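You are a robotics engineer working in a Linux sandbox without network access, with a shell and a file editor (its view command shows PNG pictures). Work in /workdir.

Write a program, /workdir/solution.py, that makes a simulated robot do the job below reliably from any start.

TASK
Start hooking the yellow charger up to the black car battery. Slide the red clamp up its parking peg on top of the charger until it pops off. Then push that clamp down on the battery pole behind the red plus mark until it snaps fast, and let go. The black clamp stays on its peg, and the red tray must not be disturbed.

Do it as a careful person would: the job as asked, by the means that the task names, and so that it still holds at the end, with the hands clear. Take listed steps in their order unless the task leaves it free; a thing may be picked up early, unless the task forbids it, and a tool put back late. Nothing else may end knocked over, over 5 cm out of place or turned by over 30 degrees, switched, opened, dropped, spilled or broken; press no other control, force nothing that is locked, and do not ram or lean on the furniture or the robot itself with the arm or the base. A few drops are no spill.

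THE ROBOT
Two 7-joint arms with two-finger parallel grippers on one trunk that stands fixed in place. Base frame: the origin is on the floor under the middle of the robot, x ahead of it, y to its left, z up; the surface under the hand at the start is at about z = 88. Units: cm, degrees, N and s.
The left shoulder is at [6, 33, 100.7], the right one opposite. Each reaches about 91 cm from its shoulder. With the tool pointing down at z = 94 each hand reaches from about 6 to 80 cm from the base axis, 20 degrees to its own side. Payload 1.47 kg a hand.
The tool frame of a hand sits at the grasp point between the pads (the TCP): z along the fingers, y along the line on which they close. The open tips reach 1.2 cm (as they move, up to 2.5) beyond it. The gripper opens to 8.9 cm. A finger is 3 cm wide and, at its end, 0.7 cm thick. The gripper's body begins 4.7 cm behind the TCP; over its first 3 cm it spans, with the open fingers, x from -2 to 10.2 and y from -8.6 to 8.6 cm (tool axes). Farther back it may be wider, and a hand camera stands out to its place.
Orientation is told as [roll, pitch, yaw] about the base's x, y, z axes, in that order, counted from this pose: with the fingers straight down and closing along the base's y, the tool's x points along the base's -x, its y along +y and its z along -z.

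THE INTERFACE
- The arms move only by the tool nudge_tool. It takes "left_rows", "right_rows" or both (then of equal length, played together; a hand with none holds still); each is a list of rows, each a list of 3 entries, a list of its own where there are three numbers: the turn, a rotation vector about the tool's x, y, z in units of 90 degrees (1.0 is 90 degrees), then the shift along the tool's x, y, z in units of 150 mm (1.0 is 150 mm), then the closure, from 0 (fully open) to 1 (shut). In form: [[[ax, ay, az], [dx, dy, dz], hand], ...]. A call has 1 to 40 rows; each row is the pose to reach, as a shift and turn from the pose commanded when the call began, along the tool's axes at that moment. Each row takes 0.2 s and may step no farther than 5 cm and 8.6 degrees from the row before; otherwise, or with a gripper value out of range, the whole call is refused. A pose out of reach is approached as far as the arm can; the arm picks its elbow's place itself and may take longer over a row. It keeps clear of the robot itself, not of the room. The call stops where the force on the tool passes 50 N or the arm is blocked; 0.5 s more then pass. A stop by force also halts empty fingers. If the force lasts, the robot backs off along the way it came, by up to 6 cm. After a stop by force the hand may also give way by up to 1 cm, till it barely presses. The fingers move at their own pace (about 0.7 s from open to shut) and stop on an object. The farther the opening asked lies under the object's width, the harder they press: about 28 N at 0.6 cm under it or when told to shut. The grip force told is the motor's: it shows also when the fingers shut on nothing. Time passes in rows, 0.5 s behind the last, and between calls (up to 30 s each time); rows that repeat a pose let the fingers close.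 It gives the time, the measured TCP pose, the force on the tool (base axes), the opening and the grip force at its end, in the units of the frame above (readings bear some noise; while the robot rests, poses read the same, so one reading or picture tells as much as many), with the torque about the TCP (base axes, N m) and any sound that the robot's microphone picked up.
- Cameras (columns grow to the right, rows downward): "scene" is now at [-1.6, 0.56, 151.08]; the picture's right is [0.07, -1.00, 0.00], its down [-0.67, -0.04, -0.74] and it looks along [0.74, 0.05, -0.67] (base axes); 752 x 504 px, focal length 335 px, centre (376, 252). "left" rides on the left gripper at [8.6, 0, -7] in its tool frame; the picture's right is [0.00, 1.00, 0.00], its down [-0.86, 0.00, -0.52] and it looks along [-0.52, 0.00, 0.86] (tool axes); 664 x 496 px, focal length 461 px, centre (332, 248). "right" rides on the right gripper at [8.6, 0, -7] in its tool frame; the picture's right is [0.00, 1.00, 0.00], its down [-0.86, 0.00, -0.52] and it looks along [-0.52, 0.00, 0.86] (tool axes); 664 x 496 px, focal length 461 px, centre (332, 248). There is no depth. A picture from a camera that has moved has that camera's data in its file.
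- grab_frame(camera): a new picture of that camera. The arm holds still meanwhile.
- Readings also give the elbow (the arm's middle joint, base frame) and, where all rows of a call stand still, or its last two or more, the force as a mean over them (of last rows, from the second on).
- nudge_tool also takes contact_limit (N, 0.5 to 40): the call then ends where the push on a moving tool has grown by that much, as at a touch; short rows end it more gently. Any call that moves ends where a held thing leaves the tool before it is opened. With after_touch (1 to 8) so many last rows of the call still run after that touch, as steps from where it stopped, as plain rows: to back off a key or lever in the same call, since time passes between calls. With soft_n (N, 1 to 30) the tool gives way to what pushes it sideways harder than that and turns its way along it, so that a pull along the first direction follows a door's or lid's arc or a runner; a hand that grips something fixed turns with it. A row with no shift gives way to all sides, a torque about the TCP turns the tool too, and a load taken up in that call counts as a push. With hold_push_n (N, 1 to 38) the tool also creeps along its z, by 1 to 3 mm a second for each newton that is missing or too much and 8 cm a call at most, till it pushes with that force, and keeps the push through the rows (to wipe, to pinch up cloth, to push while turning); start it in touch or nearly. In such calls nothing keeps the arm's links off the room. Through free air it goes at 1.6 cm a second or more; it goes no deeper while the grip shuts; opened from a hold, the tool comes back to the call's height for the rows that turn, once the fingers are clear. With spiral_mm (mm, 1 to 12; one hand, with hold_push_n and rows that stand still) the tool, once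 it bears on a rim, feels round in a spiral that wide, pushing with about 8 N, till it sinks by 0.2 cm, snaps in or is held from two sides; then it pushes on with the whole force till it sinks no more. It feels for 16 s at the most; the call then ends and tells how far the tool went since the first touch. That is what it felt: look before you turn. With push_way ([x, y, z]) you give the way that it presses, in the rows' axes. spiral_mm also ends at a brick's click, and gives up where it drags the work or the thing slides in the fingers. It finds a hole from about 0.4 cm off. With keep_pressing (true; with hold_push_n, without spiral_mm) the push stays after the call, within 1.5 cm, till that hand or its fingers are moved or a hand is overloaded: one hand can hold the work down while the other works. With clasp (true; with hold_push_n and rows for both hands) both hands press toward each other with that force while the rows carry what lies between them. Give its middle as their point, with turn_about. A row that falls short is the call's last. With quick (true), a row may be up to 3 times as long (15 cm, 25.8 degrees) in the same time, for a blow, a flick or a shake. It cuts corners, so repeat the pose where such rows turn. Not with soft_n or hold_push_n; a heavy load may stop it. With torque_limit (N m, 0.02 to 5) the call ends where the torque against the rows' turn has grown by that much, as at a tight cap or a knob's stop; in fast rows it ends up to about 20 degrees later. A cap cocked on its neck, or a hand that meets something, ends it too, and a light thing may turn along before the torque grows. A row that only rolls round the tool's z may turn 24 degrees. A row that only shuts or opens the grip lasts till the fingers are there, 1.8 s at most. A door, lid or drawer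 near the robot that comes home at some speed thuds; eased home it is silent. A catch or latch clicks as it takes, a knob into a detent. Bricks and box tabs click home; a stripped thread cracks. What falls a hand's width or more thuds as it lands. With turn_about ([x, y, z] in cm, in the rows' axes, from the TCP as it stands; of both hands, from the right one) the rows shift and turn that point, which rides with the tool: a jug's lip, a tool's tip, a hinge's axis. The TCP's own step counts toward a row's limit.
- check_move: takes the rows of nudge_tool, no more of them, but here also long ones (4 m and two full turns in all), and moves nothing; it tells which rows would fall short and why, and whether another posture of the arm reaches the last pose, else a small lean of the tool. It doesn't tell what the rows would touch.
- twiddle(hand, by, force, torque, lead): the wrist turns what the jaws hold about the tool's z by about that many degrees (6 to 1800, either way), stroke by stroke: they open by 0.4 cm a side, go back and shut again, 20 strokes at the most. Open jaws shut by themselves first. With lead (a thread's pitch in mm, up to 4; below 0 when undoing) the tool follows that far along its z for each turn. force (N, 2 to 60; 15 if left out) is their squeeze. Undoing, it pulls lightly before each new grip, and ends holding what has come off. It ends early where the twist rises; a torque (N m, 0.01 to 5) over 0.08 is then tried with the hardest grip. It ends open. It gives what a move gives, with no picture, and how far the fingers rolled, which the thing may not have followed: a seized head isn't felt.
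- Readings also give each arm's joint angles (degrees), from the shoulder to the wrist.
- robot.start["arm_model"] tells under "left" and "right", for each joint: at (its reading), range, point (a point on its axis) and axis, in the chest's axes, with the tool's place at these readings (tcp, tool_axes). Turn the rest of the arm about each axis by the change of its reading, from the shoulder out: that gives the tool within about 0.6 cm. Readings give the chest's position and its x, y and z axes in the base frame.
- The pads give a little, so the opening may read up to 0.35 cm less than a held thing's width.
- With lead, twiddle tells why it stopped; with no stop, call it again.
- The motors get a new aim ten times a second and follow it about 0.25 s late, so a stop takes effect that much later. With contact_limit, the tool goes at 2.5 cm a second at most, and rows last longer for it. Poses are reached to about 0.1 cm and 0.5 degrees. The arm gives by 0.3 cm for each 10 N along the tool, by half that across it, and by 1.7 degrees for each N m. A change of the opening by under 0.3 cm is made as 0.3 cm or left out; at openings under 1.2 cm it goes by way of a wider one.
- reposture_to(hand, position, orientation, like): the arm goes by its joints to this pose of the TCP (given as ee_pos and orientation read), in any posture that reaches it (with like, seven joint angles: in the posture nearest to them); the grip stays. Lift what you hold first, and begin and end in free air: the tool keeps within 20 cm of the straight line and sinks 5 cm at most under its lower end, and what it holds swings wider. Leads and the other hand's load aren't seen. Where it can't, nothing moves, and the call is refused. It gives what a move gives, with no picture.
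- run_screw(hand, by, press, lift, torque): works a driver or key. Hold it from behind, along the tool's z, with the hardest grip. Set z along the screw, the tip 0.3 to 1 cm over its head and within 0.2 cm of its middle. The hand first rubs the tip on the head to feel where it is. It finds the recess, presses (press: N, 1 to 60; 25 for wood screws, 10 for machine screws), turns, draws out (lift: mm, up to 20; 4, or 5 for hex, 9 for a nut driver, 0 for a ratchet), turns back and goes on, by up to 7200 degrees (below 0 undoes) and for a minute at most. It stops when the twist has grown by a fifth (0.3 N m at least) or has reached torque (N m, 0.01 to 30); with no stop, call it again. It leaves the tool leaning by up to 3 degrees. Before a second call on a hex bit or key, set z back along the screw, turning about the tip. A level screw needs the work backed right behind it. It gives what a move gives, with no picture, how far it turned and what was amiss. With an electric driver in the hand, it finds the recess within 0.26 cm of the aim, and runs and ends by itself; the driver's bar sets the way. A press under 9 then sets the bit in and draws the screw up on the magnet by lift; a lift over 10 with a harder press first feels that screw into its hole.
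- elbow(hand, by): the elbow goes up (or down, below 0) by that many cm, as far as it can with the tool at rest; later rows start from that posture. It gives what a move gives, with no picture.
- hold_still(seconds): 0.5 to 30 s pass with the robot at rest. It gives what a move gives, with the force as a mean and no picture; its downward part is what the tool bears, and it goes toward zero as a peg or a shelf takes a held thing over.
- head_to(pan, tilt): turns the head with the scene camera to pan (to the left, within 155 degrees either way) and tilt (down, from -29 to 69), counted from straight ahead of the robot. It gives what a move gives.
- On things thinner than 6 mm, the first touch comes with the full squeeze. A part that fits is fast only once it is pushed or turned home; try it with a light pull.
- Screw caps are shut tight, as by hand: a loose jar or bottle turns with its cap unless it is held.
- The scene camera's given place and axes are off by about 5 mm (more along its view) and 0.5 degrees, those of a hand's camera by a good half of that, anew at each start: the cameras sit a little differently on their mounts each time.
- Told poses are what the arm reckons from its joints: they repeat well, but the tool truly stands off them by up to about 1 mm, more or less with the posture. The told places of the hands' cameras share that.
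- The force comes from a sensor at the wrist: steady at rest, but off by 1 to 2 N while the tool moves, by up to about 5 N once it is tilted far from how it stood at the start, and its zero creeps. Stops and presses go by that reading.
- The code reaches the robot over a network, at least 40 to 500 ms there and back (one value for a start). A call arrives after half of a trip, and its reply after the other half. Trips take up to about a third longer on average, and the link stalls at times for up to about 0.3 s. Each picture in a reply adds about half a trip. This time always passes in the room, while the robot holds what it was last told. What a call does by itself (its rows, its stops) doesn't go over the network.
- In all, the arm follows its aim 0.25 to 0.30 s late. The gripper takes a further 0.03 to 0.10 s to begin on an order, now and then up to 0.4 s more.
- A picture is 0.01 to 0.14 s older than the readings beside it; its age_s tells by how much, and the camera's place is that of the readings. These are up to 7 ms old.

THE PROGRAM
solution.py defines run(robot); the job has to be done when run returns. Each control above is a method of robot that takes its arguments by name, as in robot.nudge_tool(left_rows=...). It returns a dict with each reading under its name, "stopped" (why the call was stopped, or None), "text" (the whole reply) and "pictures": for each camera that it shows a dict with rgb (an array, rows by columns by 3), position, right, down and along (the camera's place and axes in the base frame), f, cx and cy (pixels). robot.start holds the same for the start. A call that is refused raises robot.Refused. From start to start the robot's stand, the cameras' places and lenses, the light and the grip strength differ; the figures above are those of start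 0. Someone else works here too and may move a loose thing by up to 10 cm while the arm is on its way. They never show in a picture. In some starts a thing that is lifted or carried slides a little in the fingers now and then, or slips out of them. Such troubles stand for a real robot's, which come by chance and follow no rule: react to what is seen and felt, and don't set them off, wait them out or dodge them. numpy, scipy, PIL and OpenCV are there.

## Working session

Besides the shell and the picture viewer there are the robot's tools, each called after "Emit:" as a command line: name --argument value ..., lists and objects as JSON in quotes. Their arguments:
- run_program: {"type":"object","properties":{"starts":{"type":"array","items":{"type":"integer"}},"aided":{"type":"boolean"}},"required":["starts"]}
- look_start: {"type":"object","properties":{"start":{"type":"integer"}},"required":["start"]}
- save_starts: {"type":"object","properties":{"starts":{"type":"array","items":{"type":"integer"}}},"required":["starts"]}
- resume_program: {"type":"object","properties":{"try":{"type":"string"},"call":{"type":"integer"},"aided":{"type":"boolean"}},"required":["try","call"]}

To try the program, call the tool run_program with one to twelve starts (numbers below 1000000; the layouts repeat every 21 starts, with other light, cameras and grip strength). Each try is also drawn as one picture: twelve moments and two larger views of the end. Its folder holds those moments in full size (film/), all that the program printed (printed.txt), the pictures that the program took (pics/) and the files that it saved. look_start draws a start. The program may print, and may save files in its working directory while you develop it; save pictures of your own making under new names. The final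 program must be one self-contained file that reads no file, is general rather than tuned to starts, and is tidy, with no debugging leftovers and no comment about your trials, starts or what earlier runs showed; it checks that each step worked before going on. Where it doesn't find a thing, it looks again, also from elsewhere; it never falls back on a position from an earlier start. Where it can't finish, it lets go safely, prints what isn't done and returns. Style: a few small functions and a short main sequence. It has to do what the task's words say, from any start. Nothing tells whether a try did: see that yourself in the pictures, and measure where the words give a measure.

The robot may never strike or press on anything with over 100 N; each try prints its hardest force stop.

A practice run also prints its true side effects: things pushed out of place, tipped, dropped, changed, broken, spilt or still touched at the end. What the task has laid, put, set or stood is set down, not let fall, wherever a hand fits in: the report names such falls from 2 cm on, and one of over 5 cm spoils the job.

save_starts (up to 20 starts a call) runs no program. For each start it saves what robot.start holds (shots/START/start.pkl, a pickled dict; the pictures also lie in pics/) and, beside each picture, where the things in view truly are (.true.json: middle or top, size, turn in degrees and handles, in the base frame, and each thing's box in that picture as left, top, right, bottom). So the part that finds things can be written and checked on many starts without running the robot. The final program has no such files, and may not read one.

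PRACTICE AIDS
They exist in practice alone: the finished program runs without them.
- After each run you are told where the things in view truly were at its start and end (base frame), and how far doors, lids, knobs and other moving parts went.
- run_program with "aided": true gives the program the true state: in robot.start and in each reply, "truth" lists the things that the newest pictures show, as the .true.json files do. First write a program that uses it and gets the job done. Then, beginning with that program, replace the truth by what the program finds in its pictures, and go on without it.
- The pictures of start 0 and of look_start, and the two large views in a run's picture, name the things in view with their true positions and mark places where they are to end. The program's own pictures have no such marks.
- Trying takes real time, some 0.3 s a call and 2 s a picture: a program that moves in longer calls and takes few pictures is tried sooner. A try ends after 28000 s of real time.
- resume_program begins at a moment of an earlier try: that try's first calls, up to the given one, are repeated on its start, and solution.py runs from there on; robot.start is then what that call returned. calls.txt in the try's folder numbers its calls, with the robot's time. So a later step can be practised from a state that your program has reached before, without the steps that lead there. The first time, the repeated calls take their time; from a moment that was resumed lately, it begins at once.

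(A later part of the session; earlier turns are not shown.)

Emit:
run_program --starts '[74,75,76,77,78,79,80,81,82,83,84,85]'

```text
start 74: the program ran to its end; ended at 83 s after 43 calls; force stops 0; side effects: none; picture: runs/046_start74/film.png
truly, at the start (base frame, cm): plus clamp peg middle [79.6, 17.0, 108.0], turned -90.0 degrees; battery plus pole middle [68.6, -16.0, 106.5], turned -90.0 degrees; minus clamp middle [79.6, 9.0, 113.3], turned -90.0 degrees; parts tray middle [42.6, 37.0, 89.5], turned -86.0 degrees
truly, at the end (base frame, cm): plus clamp peg middle [79.6, 17.0, 108.0], turned -90.0 degrees; battery plus pole middle [68.6, -16.0, 106.5], turned -90.0 degrees; minus clamp middle [79.6, 9.0, 113.3], turned -90.0 degrees; parts tray middle [42.6, 37.0, 89.5], turned -86.0 degrees; plus lead middle [67.8, -13.5, 109.6]; plus clamp middle [68.6, -16.0, 111.8], turned -115.0 degrees; minus lead middle [82.1, -3.1, 112.9]; load test key middle [67.7, 11.0, 94.2], slid to -0.0 (shut 0.0, open 0.4); charger mode switch middle [68.0, 29.0, 97.5], turned to 0.0 degrees (shut 0.0, open 120.0); spray can middle [80.9, -45.6, 157.7], turned -93.0 degrees; spray can middle [80.9, -37.3, 157.7], turned -86.0 degrees; spray can middle [80.3, -28.4, 157.7], turned -90.0 degrees
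truly, parts that move: charger mode switch turns from 0 (shut) to 120 (open) degrees: 0 at the start, 0 to 0 on the way, 0 at the end; load test key slides from 0 (shut) to 4 (open) mm: -0 at the start, -0 to -0 on the way, -0 at the end; ignition key slides from 0 (shut) to 4 (open) mm: -0 at the start, -0 to -0 on the way, -0 at the end
The red clamp is fast on the plus pole.

start 75: the program ran to its end; ended at 91 s after 44 calls; force stops 0; side effects: none; picture: runs/046_start75/film.png
truly, at the start (base frame, cm): plus clamp peg middle [84.6, 17.0, 108.0], turned -90.0 degrees; battery plus pole middle [73.6, -16.0, 106.5], turned -90.0 degrees; minus clamp middle [84.6, 9.0, 113.3], turned -90.0 degrees; parts tray middle [47.6, 37.0, 89.5], turned -86.0 degrees
truly, at the end (base frame, cm): plus clamp peg middle [84.6, 17.0, 108.0], turned -90.0 degrees; battery plus pole middle [73.6, -16.0, 106.5], turned -90.0 degrees; minus clamp middle [84.6, 9.0, 113.3], turned -90.0 degrees; parts tray middle [47.6, 37.0, 89.5], turned -86.0 degrees; plus lead middle [72.7, -13.3, 109.4]; plus clamp middle [73.6, -16.0, 111.8], turned -115.0 degrees; minus lead middle [87.1, -3.1, 112.9]; charger mode switch middle [73.0, 29.0, 97.5], turned to 0.0 degrees (shut 0.0, open 120.0)
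truly, parts that move: charger mode switch turns from 0 (shut) to 120 (open) degrees: 0 at the start, 0 to 0 on the way, 0 at the end; load test key slides from 0 (shut) to 4 (open) mm: -0 at the start, -0 to -0 on the way, -0 at the end; ignition key slides from 0 (shut) to 4 (open) mm: -0 at the start, -0 to -0 on the way, -0 at the end
The red clamp is fast on the plus pole.

start 76: the program ran to its end; ended at 83 s after 43 calls; force stops 0; side effects: none; picture: runs/046_start76/film.png
truly, at the start (base frame, cm): plus clamp peg middle [79.6, 17.0, 108.0], turned -90.0 degrees; battery plus pole middle [68.6, -16.0, 106.5], turned -90.0 degrees; minus clamp middle [79.6, 9.0, 113.3], turned -90.0 degrees; parts tray middle [42.6, 37.0, 89.5], turned -86.0 degrees
truly, at the end (base frame, cm): plus clamp peg middle [79.6, 17.0, 108.0], turned -90.0 degrees; battery plus pole middle [68.6, -16.0, 106.5], turned -90.0 degrees; minus clamp middle [79.6, 9.0, 113.3], turned -90.0 degrees; parts tray middle [42.6, 37.0, 89.5], turned -86.0 degrees; plus lead middle [67.7, -13.5, 109.6]; plus clamp middle [68.6, -16.0, 111.8], turned -115.0 degrees; minus lead middle [82.1, -3.1, 112.9]; load test key middle [67.7, 11.0, 94.2], slid to -0.0 (shut 0.0, open 0.4); charger mode switch middle [68.0, 29.0, 97.5], turned to 0.0 degrees (shut 0.0, open 120.0); spray can middle [80.9, -37.3, 157.7], turned -86.0 degrees; spray can middle [80.9, -45.5, 157.7], turned -93.0 degrees; spray can middle [80.4, -28.4, 157.7], turned -90.0 degrees
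truly, parts that move: charger mode switch turns from 0 (shut) to 120 (open) degrees: 0 at the start, 0 to 0 on the way, 0 at the end; load test key slides from 0 (shut) to 4 (open) mm: -0 at the start, -0 to -0 on the way, -0 at the end
The red clamp is fast on the plus pole.

start 77: the program ran to its end; ended at 91 s after 46 calls; force stops 0; side effects: none; picture: runs/046_start77/film.png
truly, at the start (base frame, cm): battery plus pole middle [73.6, -16.0, 106.5], turned -90.0 degrees; minus clamp middle [84.6, 9.0, 113.3], turned -90.0 degrees; parts tray middle [47.6, 37.0, 89.5], turned -86.0 degrees
truly, at the end (base frame, cm): plus clamp peg middle [84.6, 17.0, 108.0], turned -90.0 degrees; battery plus pole middle [73.6, -16.0, 106.5], turned -90.0 degrees; minus clamp middle [84.6, 9.0, 113.3], turned -90.0 degrees; parts tray middle [47.6, 37.0, 89.5], turned -86.0 degrees; plus lead middle [72.8, -13.4, 109.5]; plus clamp middle [73.6, -16.0, 111.8], turned -115.0 degrees; minus lead middle [87.1, -3.1, 112.9]; load test key middle [72.7, 11.0, 94.2], slid to -0.0 (shut 0.0, open 0.4); charger mode switch middle [73.0, 29.0, 97.5], turned to 0.0 degrees (shut 0.0, open 120.0); spray can middle [85.9, -37.3, 157.7], turned -86.0 degrees; spray can middle [85.3, -28.4, 157.7], turned -90.0 degrees
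truly, parts that move: charger mode switch turns from 0 (shut) to 120 (open) degrees: 0 at the start, 0 to 0 on the way, 0 at the end; load test key slides from 0 (shut) to 4 (open) mm: -0 at the start, -0 to -0 on the way, -0 at the end
The red clamp is fast on the plus pole.

start 78: the program ran to its end; ended at 84 s after 47 calls; force stops 0; side effects: none; picture: runs/046_start78/film.png
truly, at the start (base frame, cm): plus clamp peg middle [79.6, 17.0, 108.0], turned -90.0 degrees; battery plus pole middle [68.6, -16.0, 106.5], turned -90.0 degrees; minus clamp middle [79.6, 9.0, 113.3], turned -90.0 degrees; parts tray middle [42.6, 37.0, 89.5], turned -86.0 degrees
truly, at the end (base frame, cm): plus clamp peg middle [79.6, 17.0, 108.0], turned -90.0 degrees; battery plus pole middle [68.6, -16.0, 106.5], turned -90.0 degrees; minus clamp middle [79.6, 9.0, 113.3], turned -90.0 degrees; parts tray middle [42.6, 37.0, 89.5], turned -86.0 degrees; plus lead middle [67.7, -13.5, 109.5]; plus clamp middle [68.6, -16.0, 111.8], turned -115.0 degrees; minus lead middle [82.1, -3.1, 112.9]; load test key middle [67.7, 11.0, 94.2], slid to -0.0 (shut 0.0, open 0.4); charger mode switch middle [68.0, 29.0, 97.5], turned to 0.0 degrees (shut 0.0, open 120.0)
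truly, parts that move: charger mode switch turns from 0 (shut) to 120 (open) degrees: 0 at the start, 0 to 0 on the way, 0 at the end; load test key slides from 0 (shut) to 4 (open) mm: -0 at the start, -0 to -0 on the way, -0 at the end; ignition key slides from 0 (shut) to 4 (open) mm: -0 at the start, -0 to -0 on the way, -0 at the end
The red clamp is fast on the plus pole.

start 79: the program ran to its end; ended at 87 s after 45 calls; force stops 0; side effects: none; picture: runs/046_start79/film.png
truly, at the start (base frame, cm): battery plus pole middle [73.6, -16.0, 106.5], turned -90.0 degrees; minus clamp middle [84.6, 9.0, 113.3], turned -90.0 degrees; parts tray middle [47.6, 37.0, 89.5], turned -86.0 degrees
truly, at the end (base frame, cm): plus clamp peg middle [84.6, 17.0, 108.0], turned -90.0 degrees; battery plus pole middle [73.6, -16.0, 106.5], turned -90.0 degrees; minus clamp middle [84.6, 9.0, 113.3], turned -90.0 degrees; parts tray middle [47.6, 37.0, 89.5], turned -86.0 degrees; plus lead middle [72.4, -13.3, 109.5]; plus clamp middle [73.6, -16.0, 111.8], turned -115.0 degrees; minus lead middle [87.1, -3.1, 112.9]; load test key middle [72.7, 11.0, 94.2], slid to -0.0 (shut 0.0, open 0.4); charger mode switch middle [73.0, 29.0, 97.5], turned to 0.0 degrees (shut 0.0, open 120.0); spray can middle [85.9, -45.6, 157.7], turned -93.0 degrees; spray can middle [85.9, -37.3, 157.7], turned -86.0 degrees; spray can middle [85.3, -28.4, 157.7], turned -90.0 degrees
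truly, parts that move: charger mode switch turns from 0 (shut) to 120 (open) degrees: 0 at the start, 0 to 0 on the way, 0 at the end; load test key slides from 0 (shut) to 4 (open) mm: -0 at the start, -0 to -0 on the way, -0 at the end
The red clamp is fast on the plus pole.

start 80: the program ran to its end; ended at 105 s after 49 calls; force stops 0; side effects: none; picture: runs/046_start80/film.png
truly, at the start (base frame, cm): plus clamp peg middle [79.6, 17.0, 108.0], turned -90.0 degrees; battery plus pole middle [68.6, -16.0, 106.5], turned -90.0 degrees; minus clamp middle [79.6, 9.0, 113.3], turned -90.0 degrees; parts tray middle [42.6, 37.0, 89.5], turned -86.0 degrees
truly, at the end (base frame, cm): plus clamp peg middle [79.6, 17.0, 108.0], turned -90.0 degrees; battery plus pole middle [68.6, -16.0, 106.5], turned -90.0 degrees; minus clamp middle [79.6, 9.0, 113.3], turned -90.0 degrees; parts tray middle [42.6, 37.0, 89.5], turned -86.0 degrees; plus lead middle [66.8, -12.9, 109.4]; plus clamp middle [68.6, -16.0, 111.8], turned -115.0 degrees; minus lead middle [82.1, -3.1, 112.9]; load test key middle [67.7, 11.0, 94.2], slid to -0.0 (shut 0.0, open 0.4); charger mode switch middle [68.0, 29.0, 97.5], turned to 0.0 degrees (shut 0.0, open 120.0)
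truly, parts that move: charger mode switch turns from 0 (shut) to 120 (open) degrees: 0 at the start, 0 to 0 on the way, 0 at the end; load test key slides from 0 (shut) to 4 (open) mm: -0 at the start, -0 to -0 on the way, -0 at the end; ignition key slides from 0 (shut) to 4 (open) mm: -0 at the start, -0 to -0 on the way, -0 at the end
The red clamp is fast on the plus pole.

start 81: the program ran to its end; ended at 89 s after 49 calls; force stops 0; side effects: none; picture: runs/046_start81/film.png
truly, at the start (base frame, cm): plus clamp peg middle [84.6, 17.0, 108.0], turned -90.0 degrees; battery plus pole middle [73.6, -16.0, 106.5], turned -90.0 degrees; minus clamp middle [84.6, 9.0, 113.3], turned -90.0 degrees; parts tray middle [47.6, 37.0, 89.5], turned -86.0 degrees
truly, at the end (base frame, cm): plus clamp peg middle [84.6, 17.0, 108.0], turned -90.0 degrees; battery plus pole middle [73.6, -16.0, 106.5], turned -90.0 degrees; minus clamp middle [84.6, 9.0, 113.3], turned -90.0 degrees; parts tray middle [47.6, 37.0, 89.5], turned -86.0 degrees; plus lead middle [72.6, -13.3, 109.4]; plus clamp middle [73.6, -16.0, 111.8], turned -115.0 degrees; minus lead middle [87.1, -3.1, 112.9]; load test key middle [72.7, 11.0, 94.2], slid to -0.0 (shut 0.0, open 0.4); charger mode switch middle [73.0, 29.0, 97.5], turned to 0.0 degrees (shut 0.0, open 120.0); spray can middle [85.3, -28.4, 157.7], turned -90.0 degrees
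truly, parts that move: charger mode switch turns from 0 (shut) to 120 (open) degrees: 0 at the start, 0 to 0 on the way, 0 at the end; load test key slides from 0 (shut) to 4 (open) mm: -0 at the start, -0 to -0 on the way, -0 at the end; ignition key slides from 0 (shut) to 4 (open) mm: -0 at the start, -0 to -0 on the way, -0 at the end
The red clamp is fast on the plus pole.

start 82: the program ran to its end; ended at 90 s after 43 calls; force stops 0; side effects: none; picture: runs/046_start82/film.png
truly, at the start (base frame, cm): plus clamp peg middle [79.6, 17.0, 108.0], turned -90.0 degrees; battery plus pole middle [68.6, -16.0, 106.5], turned -90.0 degrees; minus clamp middle [79.6, 9.0, 113.3], turned -90.0 degrees; parts tray middle [42.6, 37.0, 89.5], turned -86.0 degrees
truly, at the end (base frame, cm): plus clamp peg middle [79.6, 17.0, 108.0], turned -90.0 degrees; battery plus pole middle [68.6, -16.0, 106.5], turned -90.0 degrees; minus clamp middle [79.6, 9.0, 113.3], turned -90.0 degrees; parts tray middle [42.6, 37.0, 89.5], turned -86.0 degrees; plus lead middle [67.0, -13.0, 109.3]; plus clamp middle [68.6, -16.0, 111.8], turned -115.0 degrees; minus lead middle [82.1, -3.1, 112.9]; charger mode switch middle [68.0, 29.0, 97.5], turned to 0.0 degrees (shut 0.0, open 120.0)
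truly, parts that move: charger mode switch turns from 0 (shut) to 120 (open) degrees: 0 at the start, 0 to 0 on the way, 0 at the end; load test key slides from 0 (shut) to 4 (open) mm: -0 at the start, -0 to -0 on the way, -0 at the end; ignition key slides from 0 (shut) to 4 (open) mm: -0 at the start, -0 to -0 on the way, -0 at the end
The red clamp is fast on the plus pole.

start 83: the program ran to its end; ended at 91 s after 46 calls; force stops 0; side effects: none; picture: runs/046_start83/film.png
truly, at the start (base frame, cm): plus clamp peg middle [79.6, 17.0, 108.0], turned -90.0 degrees; battery plus pole middle [68.6, -16.0, 106.5], turned -90.0 degrees; minus clamp middle [79.6, 9.0, 113.3], turned -90.0 degrees; parts tray middle [42.6, 37.0, 89.5], turned -86.0 degrees
truly, at the end (base frame, cm): plus clamp peg middle [79.6, 17.0, 108.0], turned -90.0 degrees; battery plus pole middle [68.6, -16.0, 106.5], turned -90.0 degrees; minus clamp middle [79.6, 9.0, 113.3], turned -90.0 degrees; parts tray middle [42.6, 37.0, 89.5], turned -86.0 degrees; plus lead middle [67.6, -13.4, 109.4]; plus clamp middle [68.6, -16.0, 111.8], turned -115.0 degrees; minus lead middle [82.1, -3.1, 112.9]; charger mode switch middle [68.0, 29.0, 97.5], turned to 0.0 degrees (shut 0.0, open 120.0)
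truly, parts that move: charger mode switch turns from 0 (shut) to 120 (open) degrees: 0 at the start, 0 to 0 on the way, 0 at the end; load test key slides from 0 (shut) to 4 (open) mm: -0 at the start, -0 to -0 on the way, -0 at the end; ignition key slides from 0 (shut) to 4 (open) mm: -0 at the start, -0 to -0 on the way, -0 at the end
The red clamp is fast on the plus pole.

start 84: the program ran to its end; ended at 99 s after 46 calls; force stops 0; side effects: none; picture: runs/046_start84/film.png
truly, at the start (base frame, cm): battery plus pole middle [68.6, -21.0, 106.5], turned -90.0 degrees; minus clamp middle [79.6, 4.0, 113.3], turned -90.0 degrees; parts tray middle [42.6, 32.0, 89.5], turned -86.0 degrees; chamber air valve middle [59.0, 60.4, 101.8], turned to -0.0 degrees (shut 0.0, open 90.0)
truly, at the end (base frame, cm): plus clamp peg middle [79.6, 12.0, 108.0], turned -90.0 degrees; battery plus pole middle [68.6, -21.0, 106.5], turned -90.0 degrees; minus clamp middle [79.6, 4.0, 113.3], turned -90.0 degrees; parts tray middle [42.6, 32.0, 89.5], turned -86.0 degrees; plus lead middle [67.6, -18.3, 109.5]; plus clamp middle [68.6, -21.0, 111.8], turned -114.0 degrees; minus lead middle [82.1, -8.1, 112.9]; load test key middle [67.7, 6.0, 94.2], slid to -0.0 (shut 0.0, open 0.4); charger mode switch middle [68.0, 24.0, 97.5], turned to 0.0 degrees (shut 0.0, open 120.0); spray can middle [80.9, -42.3, 157.7], turned -86.0 degrees; spray can middle [80.9, -50.5, 157.7], turned -93.0 degrees; spray can middle [80.4, -33.4, 157.7], turned -90.0 degrees
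truly, parts that move: chamber air valve turns from 0 (shut) to 90 (open) degrees: -0 at the start, -0 to -0 on the way, -0 at the end; charger mode switch turns from 0 (shut) to 120 (open) degrees: 0 at the start, 0 to 0 on the way, 0 at the end; load test key slides from 0 (shut) to 4 (open) mm: -0 at the start, -0 to -0 on the way, -0 at the end
The red clamp is fast on the plus pole.

start 85: the program ran to its end; ended at 88 s after 47 calls; force stops 0; side effects: none; picture: runs/046_start85/film.png
truly, at the start (base frame, cm): plus clamp peg middle [84.6, 17.0, 108.0], turned -90.0 degrees; battery plus pole middle [73.6, -16.0, 106.5], turned -90.0 degrees; minus clamp middle [84.6, 9.0, 113.3], turned -90.0 degrees; parts tray middle [47.6, 37.0, 89.5], turned -86.0 degrees
truly, at the end (base frame, cm): plus clamp peg middle [84.6, 17.0, 108.0], turned -90.0 degrees; battery plus pole middle [73.6, -16.0, 106.5], turned -90.0 degrees; minus clamp middle [84.6, 9.0, 113.3], turned -90.0 degrees; parts tray middle [47.6, 37.0, 89.5], turned -86.0 degrees; plus lead middle [72.2, -13.2, 109.4]; plus clamp middle [73.6, -16.0, 111.8], turned -115.0 degrees; minus lead middle [87.1, -3.1, 112.9]; charger mode switch middle [73.0, 29.0, 97.5], turned to 0.0 degrees (shut 0.0, open 120.0); spray can middle [85.9, -37.3, 157.7], turned -86.0 degrees; spray can middle [85.9, -45.6, 157.7], turned -93.0 degrees; spray can middle [85.3, -28.4, 157.7], turned -90.0 degrees
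truly, parts that move: charger mode switch turns from 0 (shut) to 120 (open) degrees: 0 at the start, 0 to 0 on the way, 0 at the end; load test key slides from 0 (shut) to 4 (open) mm: -0 at the start, -0 to -0 on the way, -0 at the end
The red clamp is fast on the plus pole.
```

Emit:
run_program --starts '[1003,20517,33390,48211,77777,123456,250001,391842,500500,674309,812345,999983]'

```text
start 1003: the program ran to its end; ended at 97 s after 48 calls; force stops 0; side effects: none; picture: runs/047_start1003/film.png
truly, at the start (base frame, cm): plus clamp peg middle [84.6, 17.0, 108.0], turned -90.0 degrees; battery plus pole middle [73.6, -16.0, 106.5], turned -90.0 degrees; minus clamp middle [84.6, 9.0, 113.3], turned -90.0 degrees; parts tray middle [47.6, 37.0, 89.5], turned -86.0 degrees
truly, at the end (base frame, cm): plus clamp peg middle [84.6, 17.0, 108.0], turned -90.0 degrees; battery plus pole middle [73.6, -16.0, 106.5], turned -90.0 degrees; minus clamp middle [84.6, 9.0, 113.3], turned -90.0 degrees; parts tray middle [47.6, 37.0, 89.5], turned -86.0 degrees; plus lead middle [72.8, -13.5, 109.5]; plus clamp middle [73.6, -16.0, 111.8], turned -115.0 degrees; minus lead middle [87.1, -3.1, 112.9]; load test key middle [72.7, 11.0, 94.2], slid to -0.0 (shut 0.0, open 0.4); charger mode switch middle [73.0, 29.0, 97.5], turned to 0.0 degrees (shut 0.0, open 120.0); spray can middle [85.9, -37.3, 157.7], turned -86.0 degrees; spray can middle [85.3, -28.4, 157.7], turned -90.0 degrees
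truly, parts that move: charger mode switch turns from 0 (shut) to 120 (open) degrees: 0 at the start, 0 to 0 on the way, 0 at the end; load test key slides from 0 (shut) to 4 (open) mm: -0 at the start, -0 to -0 on the way, -0 at the end
The red clamp is fast on the plus pole.

start 20517: the program ran to its end; ended at 94 s after 43 calls; force stops 0; side effects: none; picture: runs/047_start20517/film.png
truly, at the start (base frame, cm): battery plus pole middle [68.6, -21.0, 106.5], turned -90.0 degrees; minus clamp middle [79.6, 4.0, 113.3], turned -90.0 degrees; parts tray middle [42.6, 32.0, 89.5], turned -86.0 degrees
truly, at the end (base frame, cm): plus clamp peg middle [79.6, 12.0, 108.0], turned -90.0 degrees; battery plus pole middle [68.6, -21.0, 106.5], turned -90.0 degrees; minus clamp middle [79.6, 4.0, 113.3], turned -90.0 degrees; parts tray middle [42.6, 32.0, 89.5], turned -86.0 degrees; plus lead middle [67.8, -18.5, 109.4]; plus clamp middle [68.6, -21.0, 111.8], turned -115.0 degrees; minus lead middle [82.1, -8.1, 112.9]; load test key middle [67.7, 6.0, 94.2], slid to -0.0 (shut 0.0, open 0.4); charger mode switch middle [68.0, 24.0, 97.5], turned to 0.0 degrees (shut 0.0, open 120.0); spray can middle [80.9, -42.3, 157.7], turned -86.0 degrees; spray can middle [80.3, -33.4, 157.7], turned -90.0 degrees
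truly, parts that move: charger mode switch turns from 0 (shut) to 120 (open) degrees: 0 at the start, 0 to 0 on the way, 0 at the end; load test key slides from 0 (shut) to 4 (open) mm: -0 at the start, -0 to -0 on the way, -0 at the end; ignition key slides from 0 (shut) to 4 (open) mm: -0 at the start, -0 to -0 on the way, -0 at the end; chamber air valve turns from 0 (shut) to 90 (open) degrees: -0 at the start, -0 to -0 on the way, -0 at the end
The red clamp is fast on the plus pole.

start 33390: the program ran to its end; ended at 89 s after 46 calls; force stops 0; side effects: none; picture: runs/047_start33390/film.png
truly, at the start (base frame, cm): battery plus pole middle [68.6, -21.0, 106.5], turned -90.0 degrees; minus clamp middle [79.6, 4.0, 113.3], turned -90.0 degrees; parts tray middle [42.6, 32.0, 89.5], turned -86.0 degrees; chamber air valve middle [59.0, 60.4, 101.8], turned to -0.0 degrees (shut 0.0, open 90.0)
truly, at the end (base frame, cm): plus clamp peg middle [79.6, 12.0, 108.0], turned -90.0 degrees; battery plus pole middle [68.6, -21.0, 106.5], turned -90.0 degrees; minus clamp middle [79.6, 4.0, 113.3], turned -90.0 degrees; parts tray middle [42.6, 32.0, 89.5], turned -86.0 degrees; plus lead middle [67.2, -18.2, 109.4]; plus clamp middle [68.6, -21.0, 111.8], turned -114.0 degrees; minus lead middle [82.1, -8.1, 112.9]; charger mode switch middle [68.0, 24.0, 97.5], turned to 0.0 degrees (shut 0.0, open 120.0); spray can middle [80.9, -42.3, 157.7], turned -86.0 degrees; spray can middle [80.9, -50.6, 157.7], turned -93.0 degrees; spray can middle [80.3, -33.4, 157.7], turned -90.0 degrees
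truly, parts that move: chamber air valve turns from 0 (shut) to 90 (open) degrees: -0 at the start, -0 to -0 on the way, -0 at the end; charger mode switch turns from 0 (shut) to 120 (open) degrees: 0 at the start, 0 to 0 on the way, 0 at the end; load test key slides from 0 (shut) to 4 (open) mm: -0 at the start, -0 to -0 on the way, -0 at the end
The red clamp is fast on the plus pole.

start 48211: the program ran to its end; ended at 86 s after 43 calls; force stops 0; side effects: none; picture: runs/047_start48211/film.png
truly, at the start (base frame, cm): plus clamp peg middle [84.6, 17.0, 108.0], turned -90.0 degrees; battery plus pole middle [73.6, -16.0, 106.5], turned -90.0 degrees; minus clamp middle [84.6, 9.0, 113.3], turned -90.0 degrees; parts tray middle [47.6, 37.0, 89.5], turned -86.0 degrees
truly, at the end (base frame, cm): plus clamp peg middle [84.6, 17.0, 108.0], turned -90.0 degrees; battery plus pole middle [73.6, -16.0, 106.5], turned -90.0 degrees; minus clamp middle [84.6, 9.0, 113.3], turned -90.0 degrees; parts tray middle [47.6, 37.0, 89.5], turned -86.0 degrees; plus lead middle [72.2, -13.2, 109.4]; plus clamp middle [73.6, -16.0, 111.8], turned -115.0 degrees; minus lead middle [87.1, -3.1, 112.9]; charger mode switch middle [73.0, 29.0, 97.5], turned to 0.0 degrees (shut 0.0, open 120.0)
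truly, parts that move: charger mode switch turns from 0 (shut) to 120 (open) degrees: 0 at the start, 0 to 0 on the way, 0 at the end; load test key slides from 0 (shut) to 4 (open) mm: -0 at the start, -0 to -0 on the way, -0 at the end; ignition key slides from 0 (shut) to 4 (open) mm: -0 at the start, -0 to -0 on the way, -0 at the end
The red clamp is fast on the plus pole.

start 77777: the program ran to its end; ended at 81 s after 43 calls; force stops 0; side effects: none; picture: runs/047_start77777/film.png
truly, at the start (base frame, cm): plus clamp peg middle [84.6, 17.0, 108.0], turned -90.0 degrees; battery plus pole middle [73.6, -16.0, 106.5], turned -90.0 degrees; minus clamp middle [84.6, 9.0, 113.3], turned -90.0 degrees; parts tray middle [47.6, 37.0, 89.5], turned -86.0 degrees
truly, at the end (base frame, cm): plus clamp peg middle [84.6, 17.0, 108.0], turned -90.0 degrees; battery plus pole middle [73.6, -16.0, 106.5], turned -90.0 degrees; minus clamp middle [84.6, 9.0, 113.3], turned -90.0 degrees; parts tray middle [47.6, 37.0, 89.5], turned -86.0 degrees; plus lead middle [72.8, -13.4, 109.4]; plus clamp middle [73.6, -16.0, 111.8], turned -115.0 degrees; minus lead middle [87.1, -3.1, 112.9]; load test key middle [72.7, 11.0, 94.2], slid to -0.0 (shut 0.0, open 0.4); charger mode switch middle [73.0, 29.0, 97.5], turned to 0.0 degrees (shut 0.0, open 120.0)
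truly, parts that move: charger mode switch turns from 0 (shut) to 120 (open) degrees: 0 at the start, 0 to 0 on the way, 0 at the end; load test key slides from 0 (shut) to 4 (open) mm: -0 at the start, -0 to -0 on the way, -0 at the end; ignition key slides from 0 (shut) to 4 (open) mm: -0 at the start, -0 to -0 on the way, -0 at the end
The red clamp is fast on the plus pole.

start 123456: the program ran to its end; ended at 89 s after 47 calls; force stops 0; side effects: none; picture: runs/047_start123456/film.png
truly, at the start (base frame, cm): plus clamp peg middle [84.6, 17.0, 108.0], turned -90.0 degrees; battery plus pole middle [73.6, -16.0, 106.5], turned -90.0 degrees; minus clamp middle [84.6, 9.0, 113.3], turned -90.0 degrees; parts tray middle [47.6, 37.0, 89.5], turned -86.0 degrees
truly, at the end (base frame, cm): plus clamp peg middle [84.6, 17.0, 108.0], turned -90.0 degrees; battery plus pole middle [73.6, -16.0, 106.5], turned -90.0 degrees; minus clamp middle [84.6, 9.0, 113.3], turned -90.0 degrees; parts tray middle [47.6, 37.0, 89.5], turned -86.0 degrees; plus lead middle [72.8, -13.5, 109.5]; plus clamp middle [73.6, -16.0, 111.8], turned -115.0 degrees; minus lead middle [87.1, -3.1, 112.9]; charger mode switch middle [73.0, 29.0, 97.5], turned to 0.0 degrees (shut 0.0, open 120.0); spray can middle [85.9, -37.3, 157.7], turned -86.0 degrees; spray can middle [85.9, -45.6, 157.7], turned -93.0 degrees; spray can middle [85.3, -28.4, 157.7], turned -90.0 degrees
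truly, parts that move: charger mode switch turns from 0 (shut) to 120 (open) degrees: 0 at the start, 0 to 0 on the way, 0 at the end; load test key slides from 0 (shut) to 4 (open) mm: -0 at the start, -0 to -0 on the way, -0 at the end; ignition key slides from 0 (shut) to 4 (open) mm: -0 at the start, -0 to -0 on the way, -0 at the end
The red clamp is fast on the plus pole.

start 250001: the program ran to its end; ended at 98 s after 46 calls; force stops 0; side effects: none; picture: runs/047_start250001/film.png
truly, at the start (base frame, cm): plus clamp peg middle [79.6, 17.0, 108.0], turned -90.0 degrees; battery plus pole middle [68.6, -16.0, 106.5], turned -90.0 degrees; minus clamp middle [79.6, 9.0, 113.3], turned -90.0 degrees; parts tray middle [42.6, 37.0, 89.5], turned -86.0 degrees
truly, at the end (base frame, cm): plus clamp peg middle [79.6, 17.0, 108.0], turned -90.0 degrees; battery plus pole middle [68.6, -16.0, 106.5], turned -90.0 degrees; minus clamp middle [79.6, 9.0, 113.3], turned -90.0 degrees; parts tray middle [42.6, 37.0, 89.5], turned -86.0 degrees; plus lead middle [67.2, -13.2, 109.4]; plus clamp middle [68.6, -16.0, 111.8], turned -114.0 degrees; minus lead middle [82.1, -3.1, 112.9]; load test key middle [67.7, 11.0, 94.2], slid to -0.0 (shut 0.0, open 0.4); charger mode switch middle [68.0, 29.0, 97.5], turned to 0.0 degrees (shut 0.0, open 120.0); spray can middle [80.9, -45.6, 157.7], turned -93.0 degrees; spray can middle [80.9, -37.3, 157.7], turned -86.0 degrees; spray can middle [80.3, -28.4, 157.7], turned -90.0 degrees
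truly, parts that move: charger mode switch turns from 0 (shut) to 120 (open) degrees: 0 at the start, 0 to 0 on the way, 0 at the end; load test key slides from 0 (shut) to 4 (open) mm: -0 at the start, -0 to -0 on the way, -0 at the end
The red clamp is fast on the plus pole.

start 391842: the program ran to its end; ended at 88 s after 48 calls; force stops 0; side effects: none; picture: runs/047_start391842/film.png
truly, at the start (base frame, cm): plus clamp peg middle [79.6, 12.0, 108.0], turned -90.0 degrees; battery plus pole middle [68.6, -21.0, 106.5], turned -90.0 degrees; minus clamp middle [79.6, 4.0, 113.3], turned -90.0 degrees; parts tray middle [42.6, 32.0, 89.5], turned -86.0 degrees; chamber air valve middle [59.0, 60.4, 101.8], turned to -0.0 degrees (shut 0.0, open 90.0)
truly, at the end (base frame, cm): plus clamp peg middle [79.6, 12.0, 108.0], turned -90.0 degrees; battery plus pole middle [68.6, -21.0, 106.5], turned -90.0 degrees; minus clamp middle [79.6, 4.0, 113.3], turned -90.0 degrees; parts tray middle [42.6, 32.0, 89.5], turned -86.0 degrees; plus lead middle [67.6, -18.3, 109.5]; plus clamp middle [68.6, -21.0, 111.8], turned -115.0 degrees; minus lead middle [82.1, -8.1, 112.9]; load test key middle [67.7, 6.0, 94.2], slid to -0.0 (shut 0.0, open 0.4); charger mode switch middle [68.0, 24.0, 97.5], turned to 0.0 degrees (shut 0.0, open 120.0)
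truly, parts that move: chamber air valve turns from 0 (shut) to 90 (open) degrees: -0 at the start, -0 to -0 on the way, -0 at the end; charger mode switch turns from 0 (shut) to 120 (open) degrees: 0 at the start, 0 to 0 on the way, 0 at the end; load test key slides from 0 (shut) to 4 (open) mm: -0 at the start, -0 to -0 on the way, -0 at the end; ignition key slides from 0 (shut) to 4 (open) mm: -0 at the start, -0 to -0 on the way, -0 at the end
The red clamp is fast on the plus pole.

start 500500: the program ran to its end; ended at 90 s after 44 calls; force stops 0; side effects: none; picture: runs/047_start500500/film.png
truly, at the start (base frame, cm): plus clamp peg middle [84.6, 17.0, 108.0], turned -90.0 degrees; battery plus pole middle [73.6, -16.0, 106.5], turned -90.0 degrees; minus clamp middle [84.6, 9.0, 113.3], turned -90.0 degrees; parts tray middle [47.6, 37.0, 89.5], turned -86.0 degrees
truly, at the end (base frame, cm): plus clamp peg middle [84.6, 17.0, 108.0], turned -90.0 degrees; battery plus pole middle [73.6, -16.0, 106.5], turned -90.0 degrees; minus clamp middle [84.6, 9.0, 113.3], turned -90.0 degrees; parts tray middle [47.6, 37.0, 89.5], turned -86.0 degrees; plus lead middle [71.6, -12.9, 109.4]; plus clamp middle [73.6, -16.0, 111.8], turned -115.0 degrees; minus lead middle [87.1, -3.1, 112.9]; load test key middle [72.7, 11.0, 94.2], slid to -0.0 (shut 0.0, open 0.4); charger mode switch middle [73.0, 29.0, 97.5], turned to 0.0 degrees (shut 0.0, open 120.0)
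truly, parts that move: charger mode switch turns from 0 (shut) to 120 (open) degrees: 0 at the start, 0 to 0 on the way, 0 at the end; load test key slides from 0 (shut) to 4 (open) mm: -0 at the start, -0 to -0 on the way, -0 at the end; ignition key slides from 0 (shut) to 4 (open) mm: -0 at the start, -0 to -0 on the way, -0 at the end
The red clamp is fast on the plus pole.

start 674309: the program ran to its end; ended at 88 s after 48 calls; force stops 0; side effects: none; picture: runs/047_start674309/film.png
truly, at the start (base frame, cm): plus clamp peg middle [79.6, 17.0, 108.0], turned -90.0 degrees; battery plus pole middle [68.6, -16.0, 106.5], turned -90.0 degrees; minus clamp middle [79.6, 9.0, 113.3], turned -90.0 degrees; parts tray middle [42.6, 37.0, 89.5], turned -86.0 degrees
truly, at the end (base frame, cm): plus clamp peg middle [79.6, 17.0, 108.0], turned -90.0 degrees; battery plus pole middle [68.6, -16.0, 106.5], turned -90.0 degrees; minus clamp middle [79.6, 9.0, 113.3], turned -90.0 degrees; parts tray middle [42.6, 37.0, 89.5], turned -86.0 degrees; plus lead middle [67.8, -13.4, 109.5]; plus clamp middle [68.6, -16.0, 111.8], turned -115.0 degrees; minus lead middle [82.1, -3.1, 112.9]; load test key middle [67.7, 11.0, 94.2], slid to -0.0 (shut 0.0, open 0.4); charger mode switch middle [68.0, 29.0, 97.5], turned to 0.0 degrees (shut 0.0, open 120.0); spray can middle [80.9, -37.3, 157.7], turned -86.0 degrees; spray can middle [80.9, -45.5, 157.7], turned -93.0 degrees; spray can middle [80.4, -28.4, 157.7], turned -90.0 degrees
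truly, parts that move: charger mode switch turns from 0 (shut) to 120 (open) degrees: 0 at the start, 0 to 0 on the way, 0 at the end; load test key slides from 0 (shut) to 4 (open) mm: -0 at the start, -0 to -0 on the way, -0 at the end; ignition key slides from 0 (shut) to 4 (open) mm: -0 at the start, -0 to -0 on the way, -0 at the end
The red clamp is fast on the plus pole.

start 812345: the program ran to its end; ended at 91 s after 43 calls; force stops 0; side effects: none; picture: runs/047_start812345/film.png
truly, at the start (base frame, cm): battery plus pole middle [68.6, -16.0, 106.5], turned -90.0 degrees; minus clamp middle [79.6, 9.0, 113.3], turned -90.0 degrees; parts tray middle [42.6, 37.0, 89.5], turned -86.0 degrees
truly, at the end (base frame, cm): plus clamp peg middle [79.6, 17.0, 108.0], turned -90.0 degrees; battery plus pole middle [68.6, -16.0, 106.5], turned -90.0 degrees; minus clamp middle [79.6, 9.0, 113.3], turned -90.0 degrees; parts tray middle [42.6, 37.0, 89.5], turned -86.0 degrees; plus lead middle [67.8, -13.5, 109.5]; plus clamp middle [68.6, -16.0, 111.8], turned -115.0 degrees; minus lead middle [82.1, -3.1, 112.9]; load test key middle [67.7, 11.0, 94.2], slid to -0.0 (shut 0.0, open 0.4); charger mode switch middle [68.0, 29.0, 97.5], turned to 0.0 degrees (shut 0.0, open 120.0); spray can middle [80.9, -37.3, 157.7], turned -86.0 degrees; spray can middle [80.9, -45.6, 157.7], turned -93.0 degrees; spray can middle [80.3, -28.4, 157.7], turned -90.0 degrees
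truly, parts that move: charger mode switch turns from 0 (shut) to 120 (open) degrees: 0 at the start, 0 to 0 on the way, 0 at the end; load test key slides from 0 (shut) to 4 (open) mm: -0 at the start, -0 to -0 on the way, -0 at the end; ignition key slides from 0 (shut) to 4 (open) mm: -0 at the start, -0 to -0 on the way, -0 at the end
The red clamp is fast on the plus pole.

start 999983: the program ran to its end; ended at 106 s after 46 calls; force stops 0; side effects: none; picture: runs/047_start999983/film.png
truly, at the start (base frame, cm): plus clamp peg middle [79.6, 17.0, 108.0], turned -90.0 degrees; battery plus pole middle [68.6, -16.0, 106.5], turned -90.0 degrees; minus clamp middle [79.6, 9.0, 113.3], turned -90.0 degrees; parts tray middle [42.6, 37.0, 89.5], turned -86.0 degrees
truly, at the end (base frame, cm): plus clamp peg middle [79.6, 17.0, 108.0], turned -90.0 degrees; battery plus pole middle [68.6, -16.0, 106.5], turned -90.0 degrees; minus clamp middle [79.6, 9.0, 113.3], turned -90.0 degrees; parts tray middle [42.6, 37.0, 89.5], turned -86.0 degrees; plus lead middle [67.2, -13.2, 109.4]; plus clamp middle [68.6, -16.0, 111.8], turned -114.0 degrees; minus lead middle [82.1, -3.1, 112.9]; charger mode switch middle [68.0, 29.0, 97.5], turned to 0.0 degrees (shut 0.0, open 120.0); spray can middle [80.9, -37.3, 157.7], turned -86.0 degrees; spray can middle [80.3, -28.4, 157.7], turned -90.0 degrees
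truly, parts that move: charger mode switch turns from 0 (shut) to 120 (open) degrees: 0 at the start, 0 to 0 on the way, 0 at the end; load test key slides from 0 (shut) to 4 (open) mm: -0 at the start, -0 to -0 on the way, -0 at the end
The red clamp is fast on the plus pole.
```

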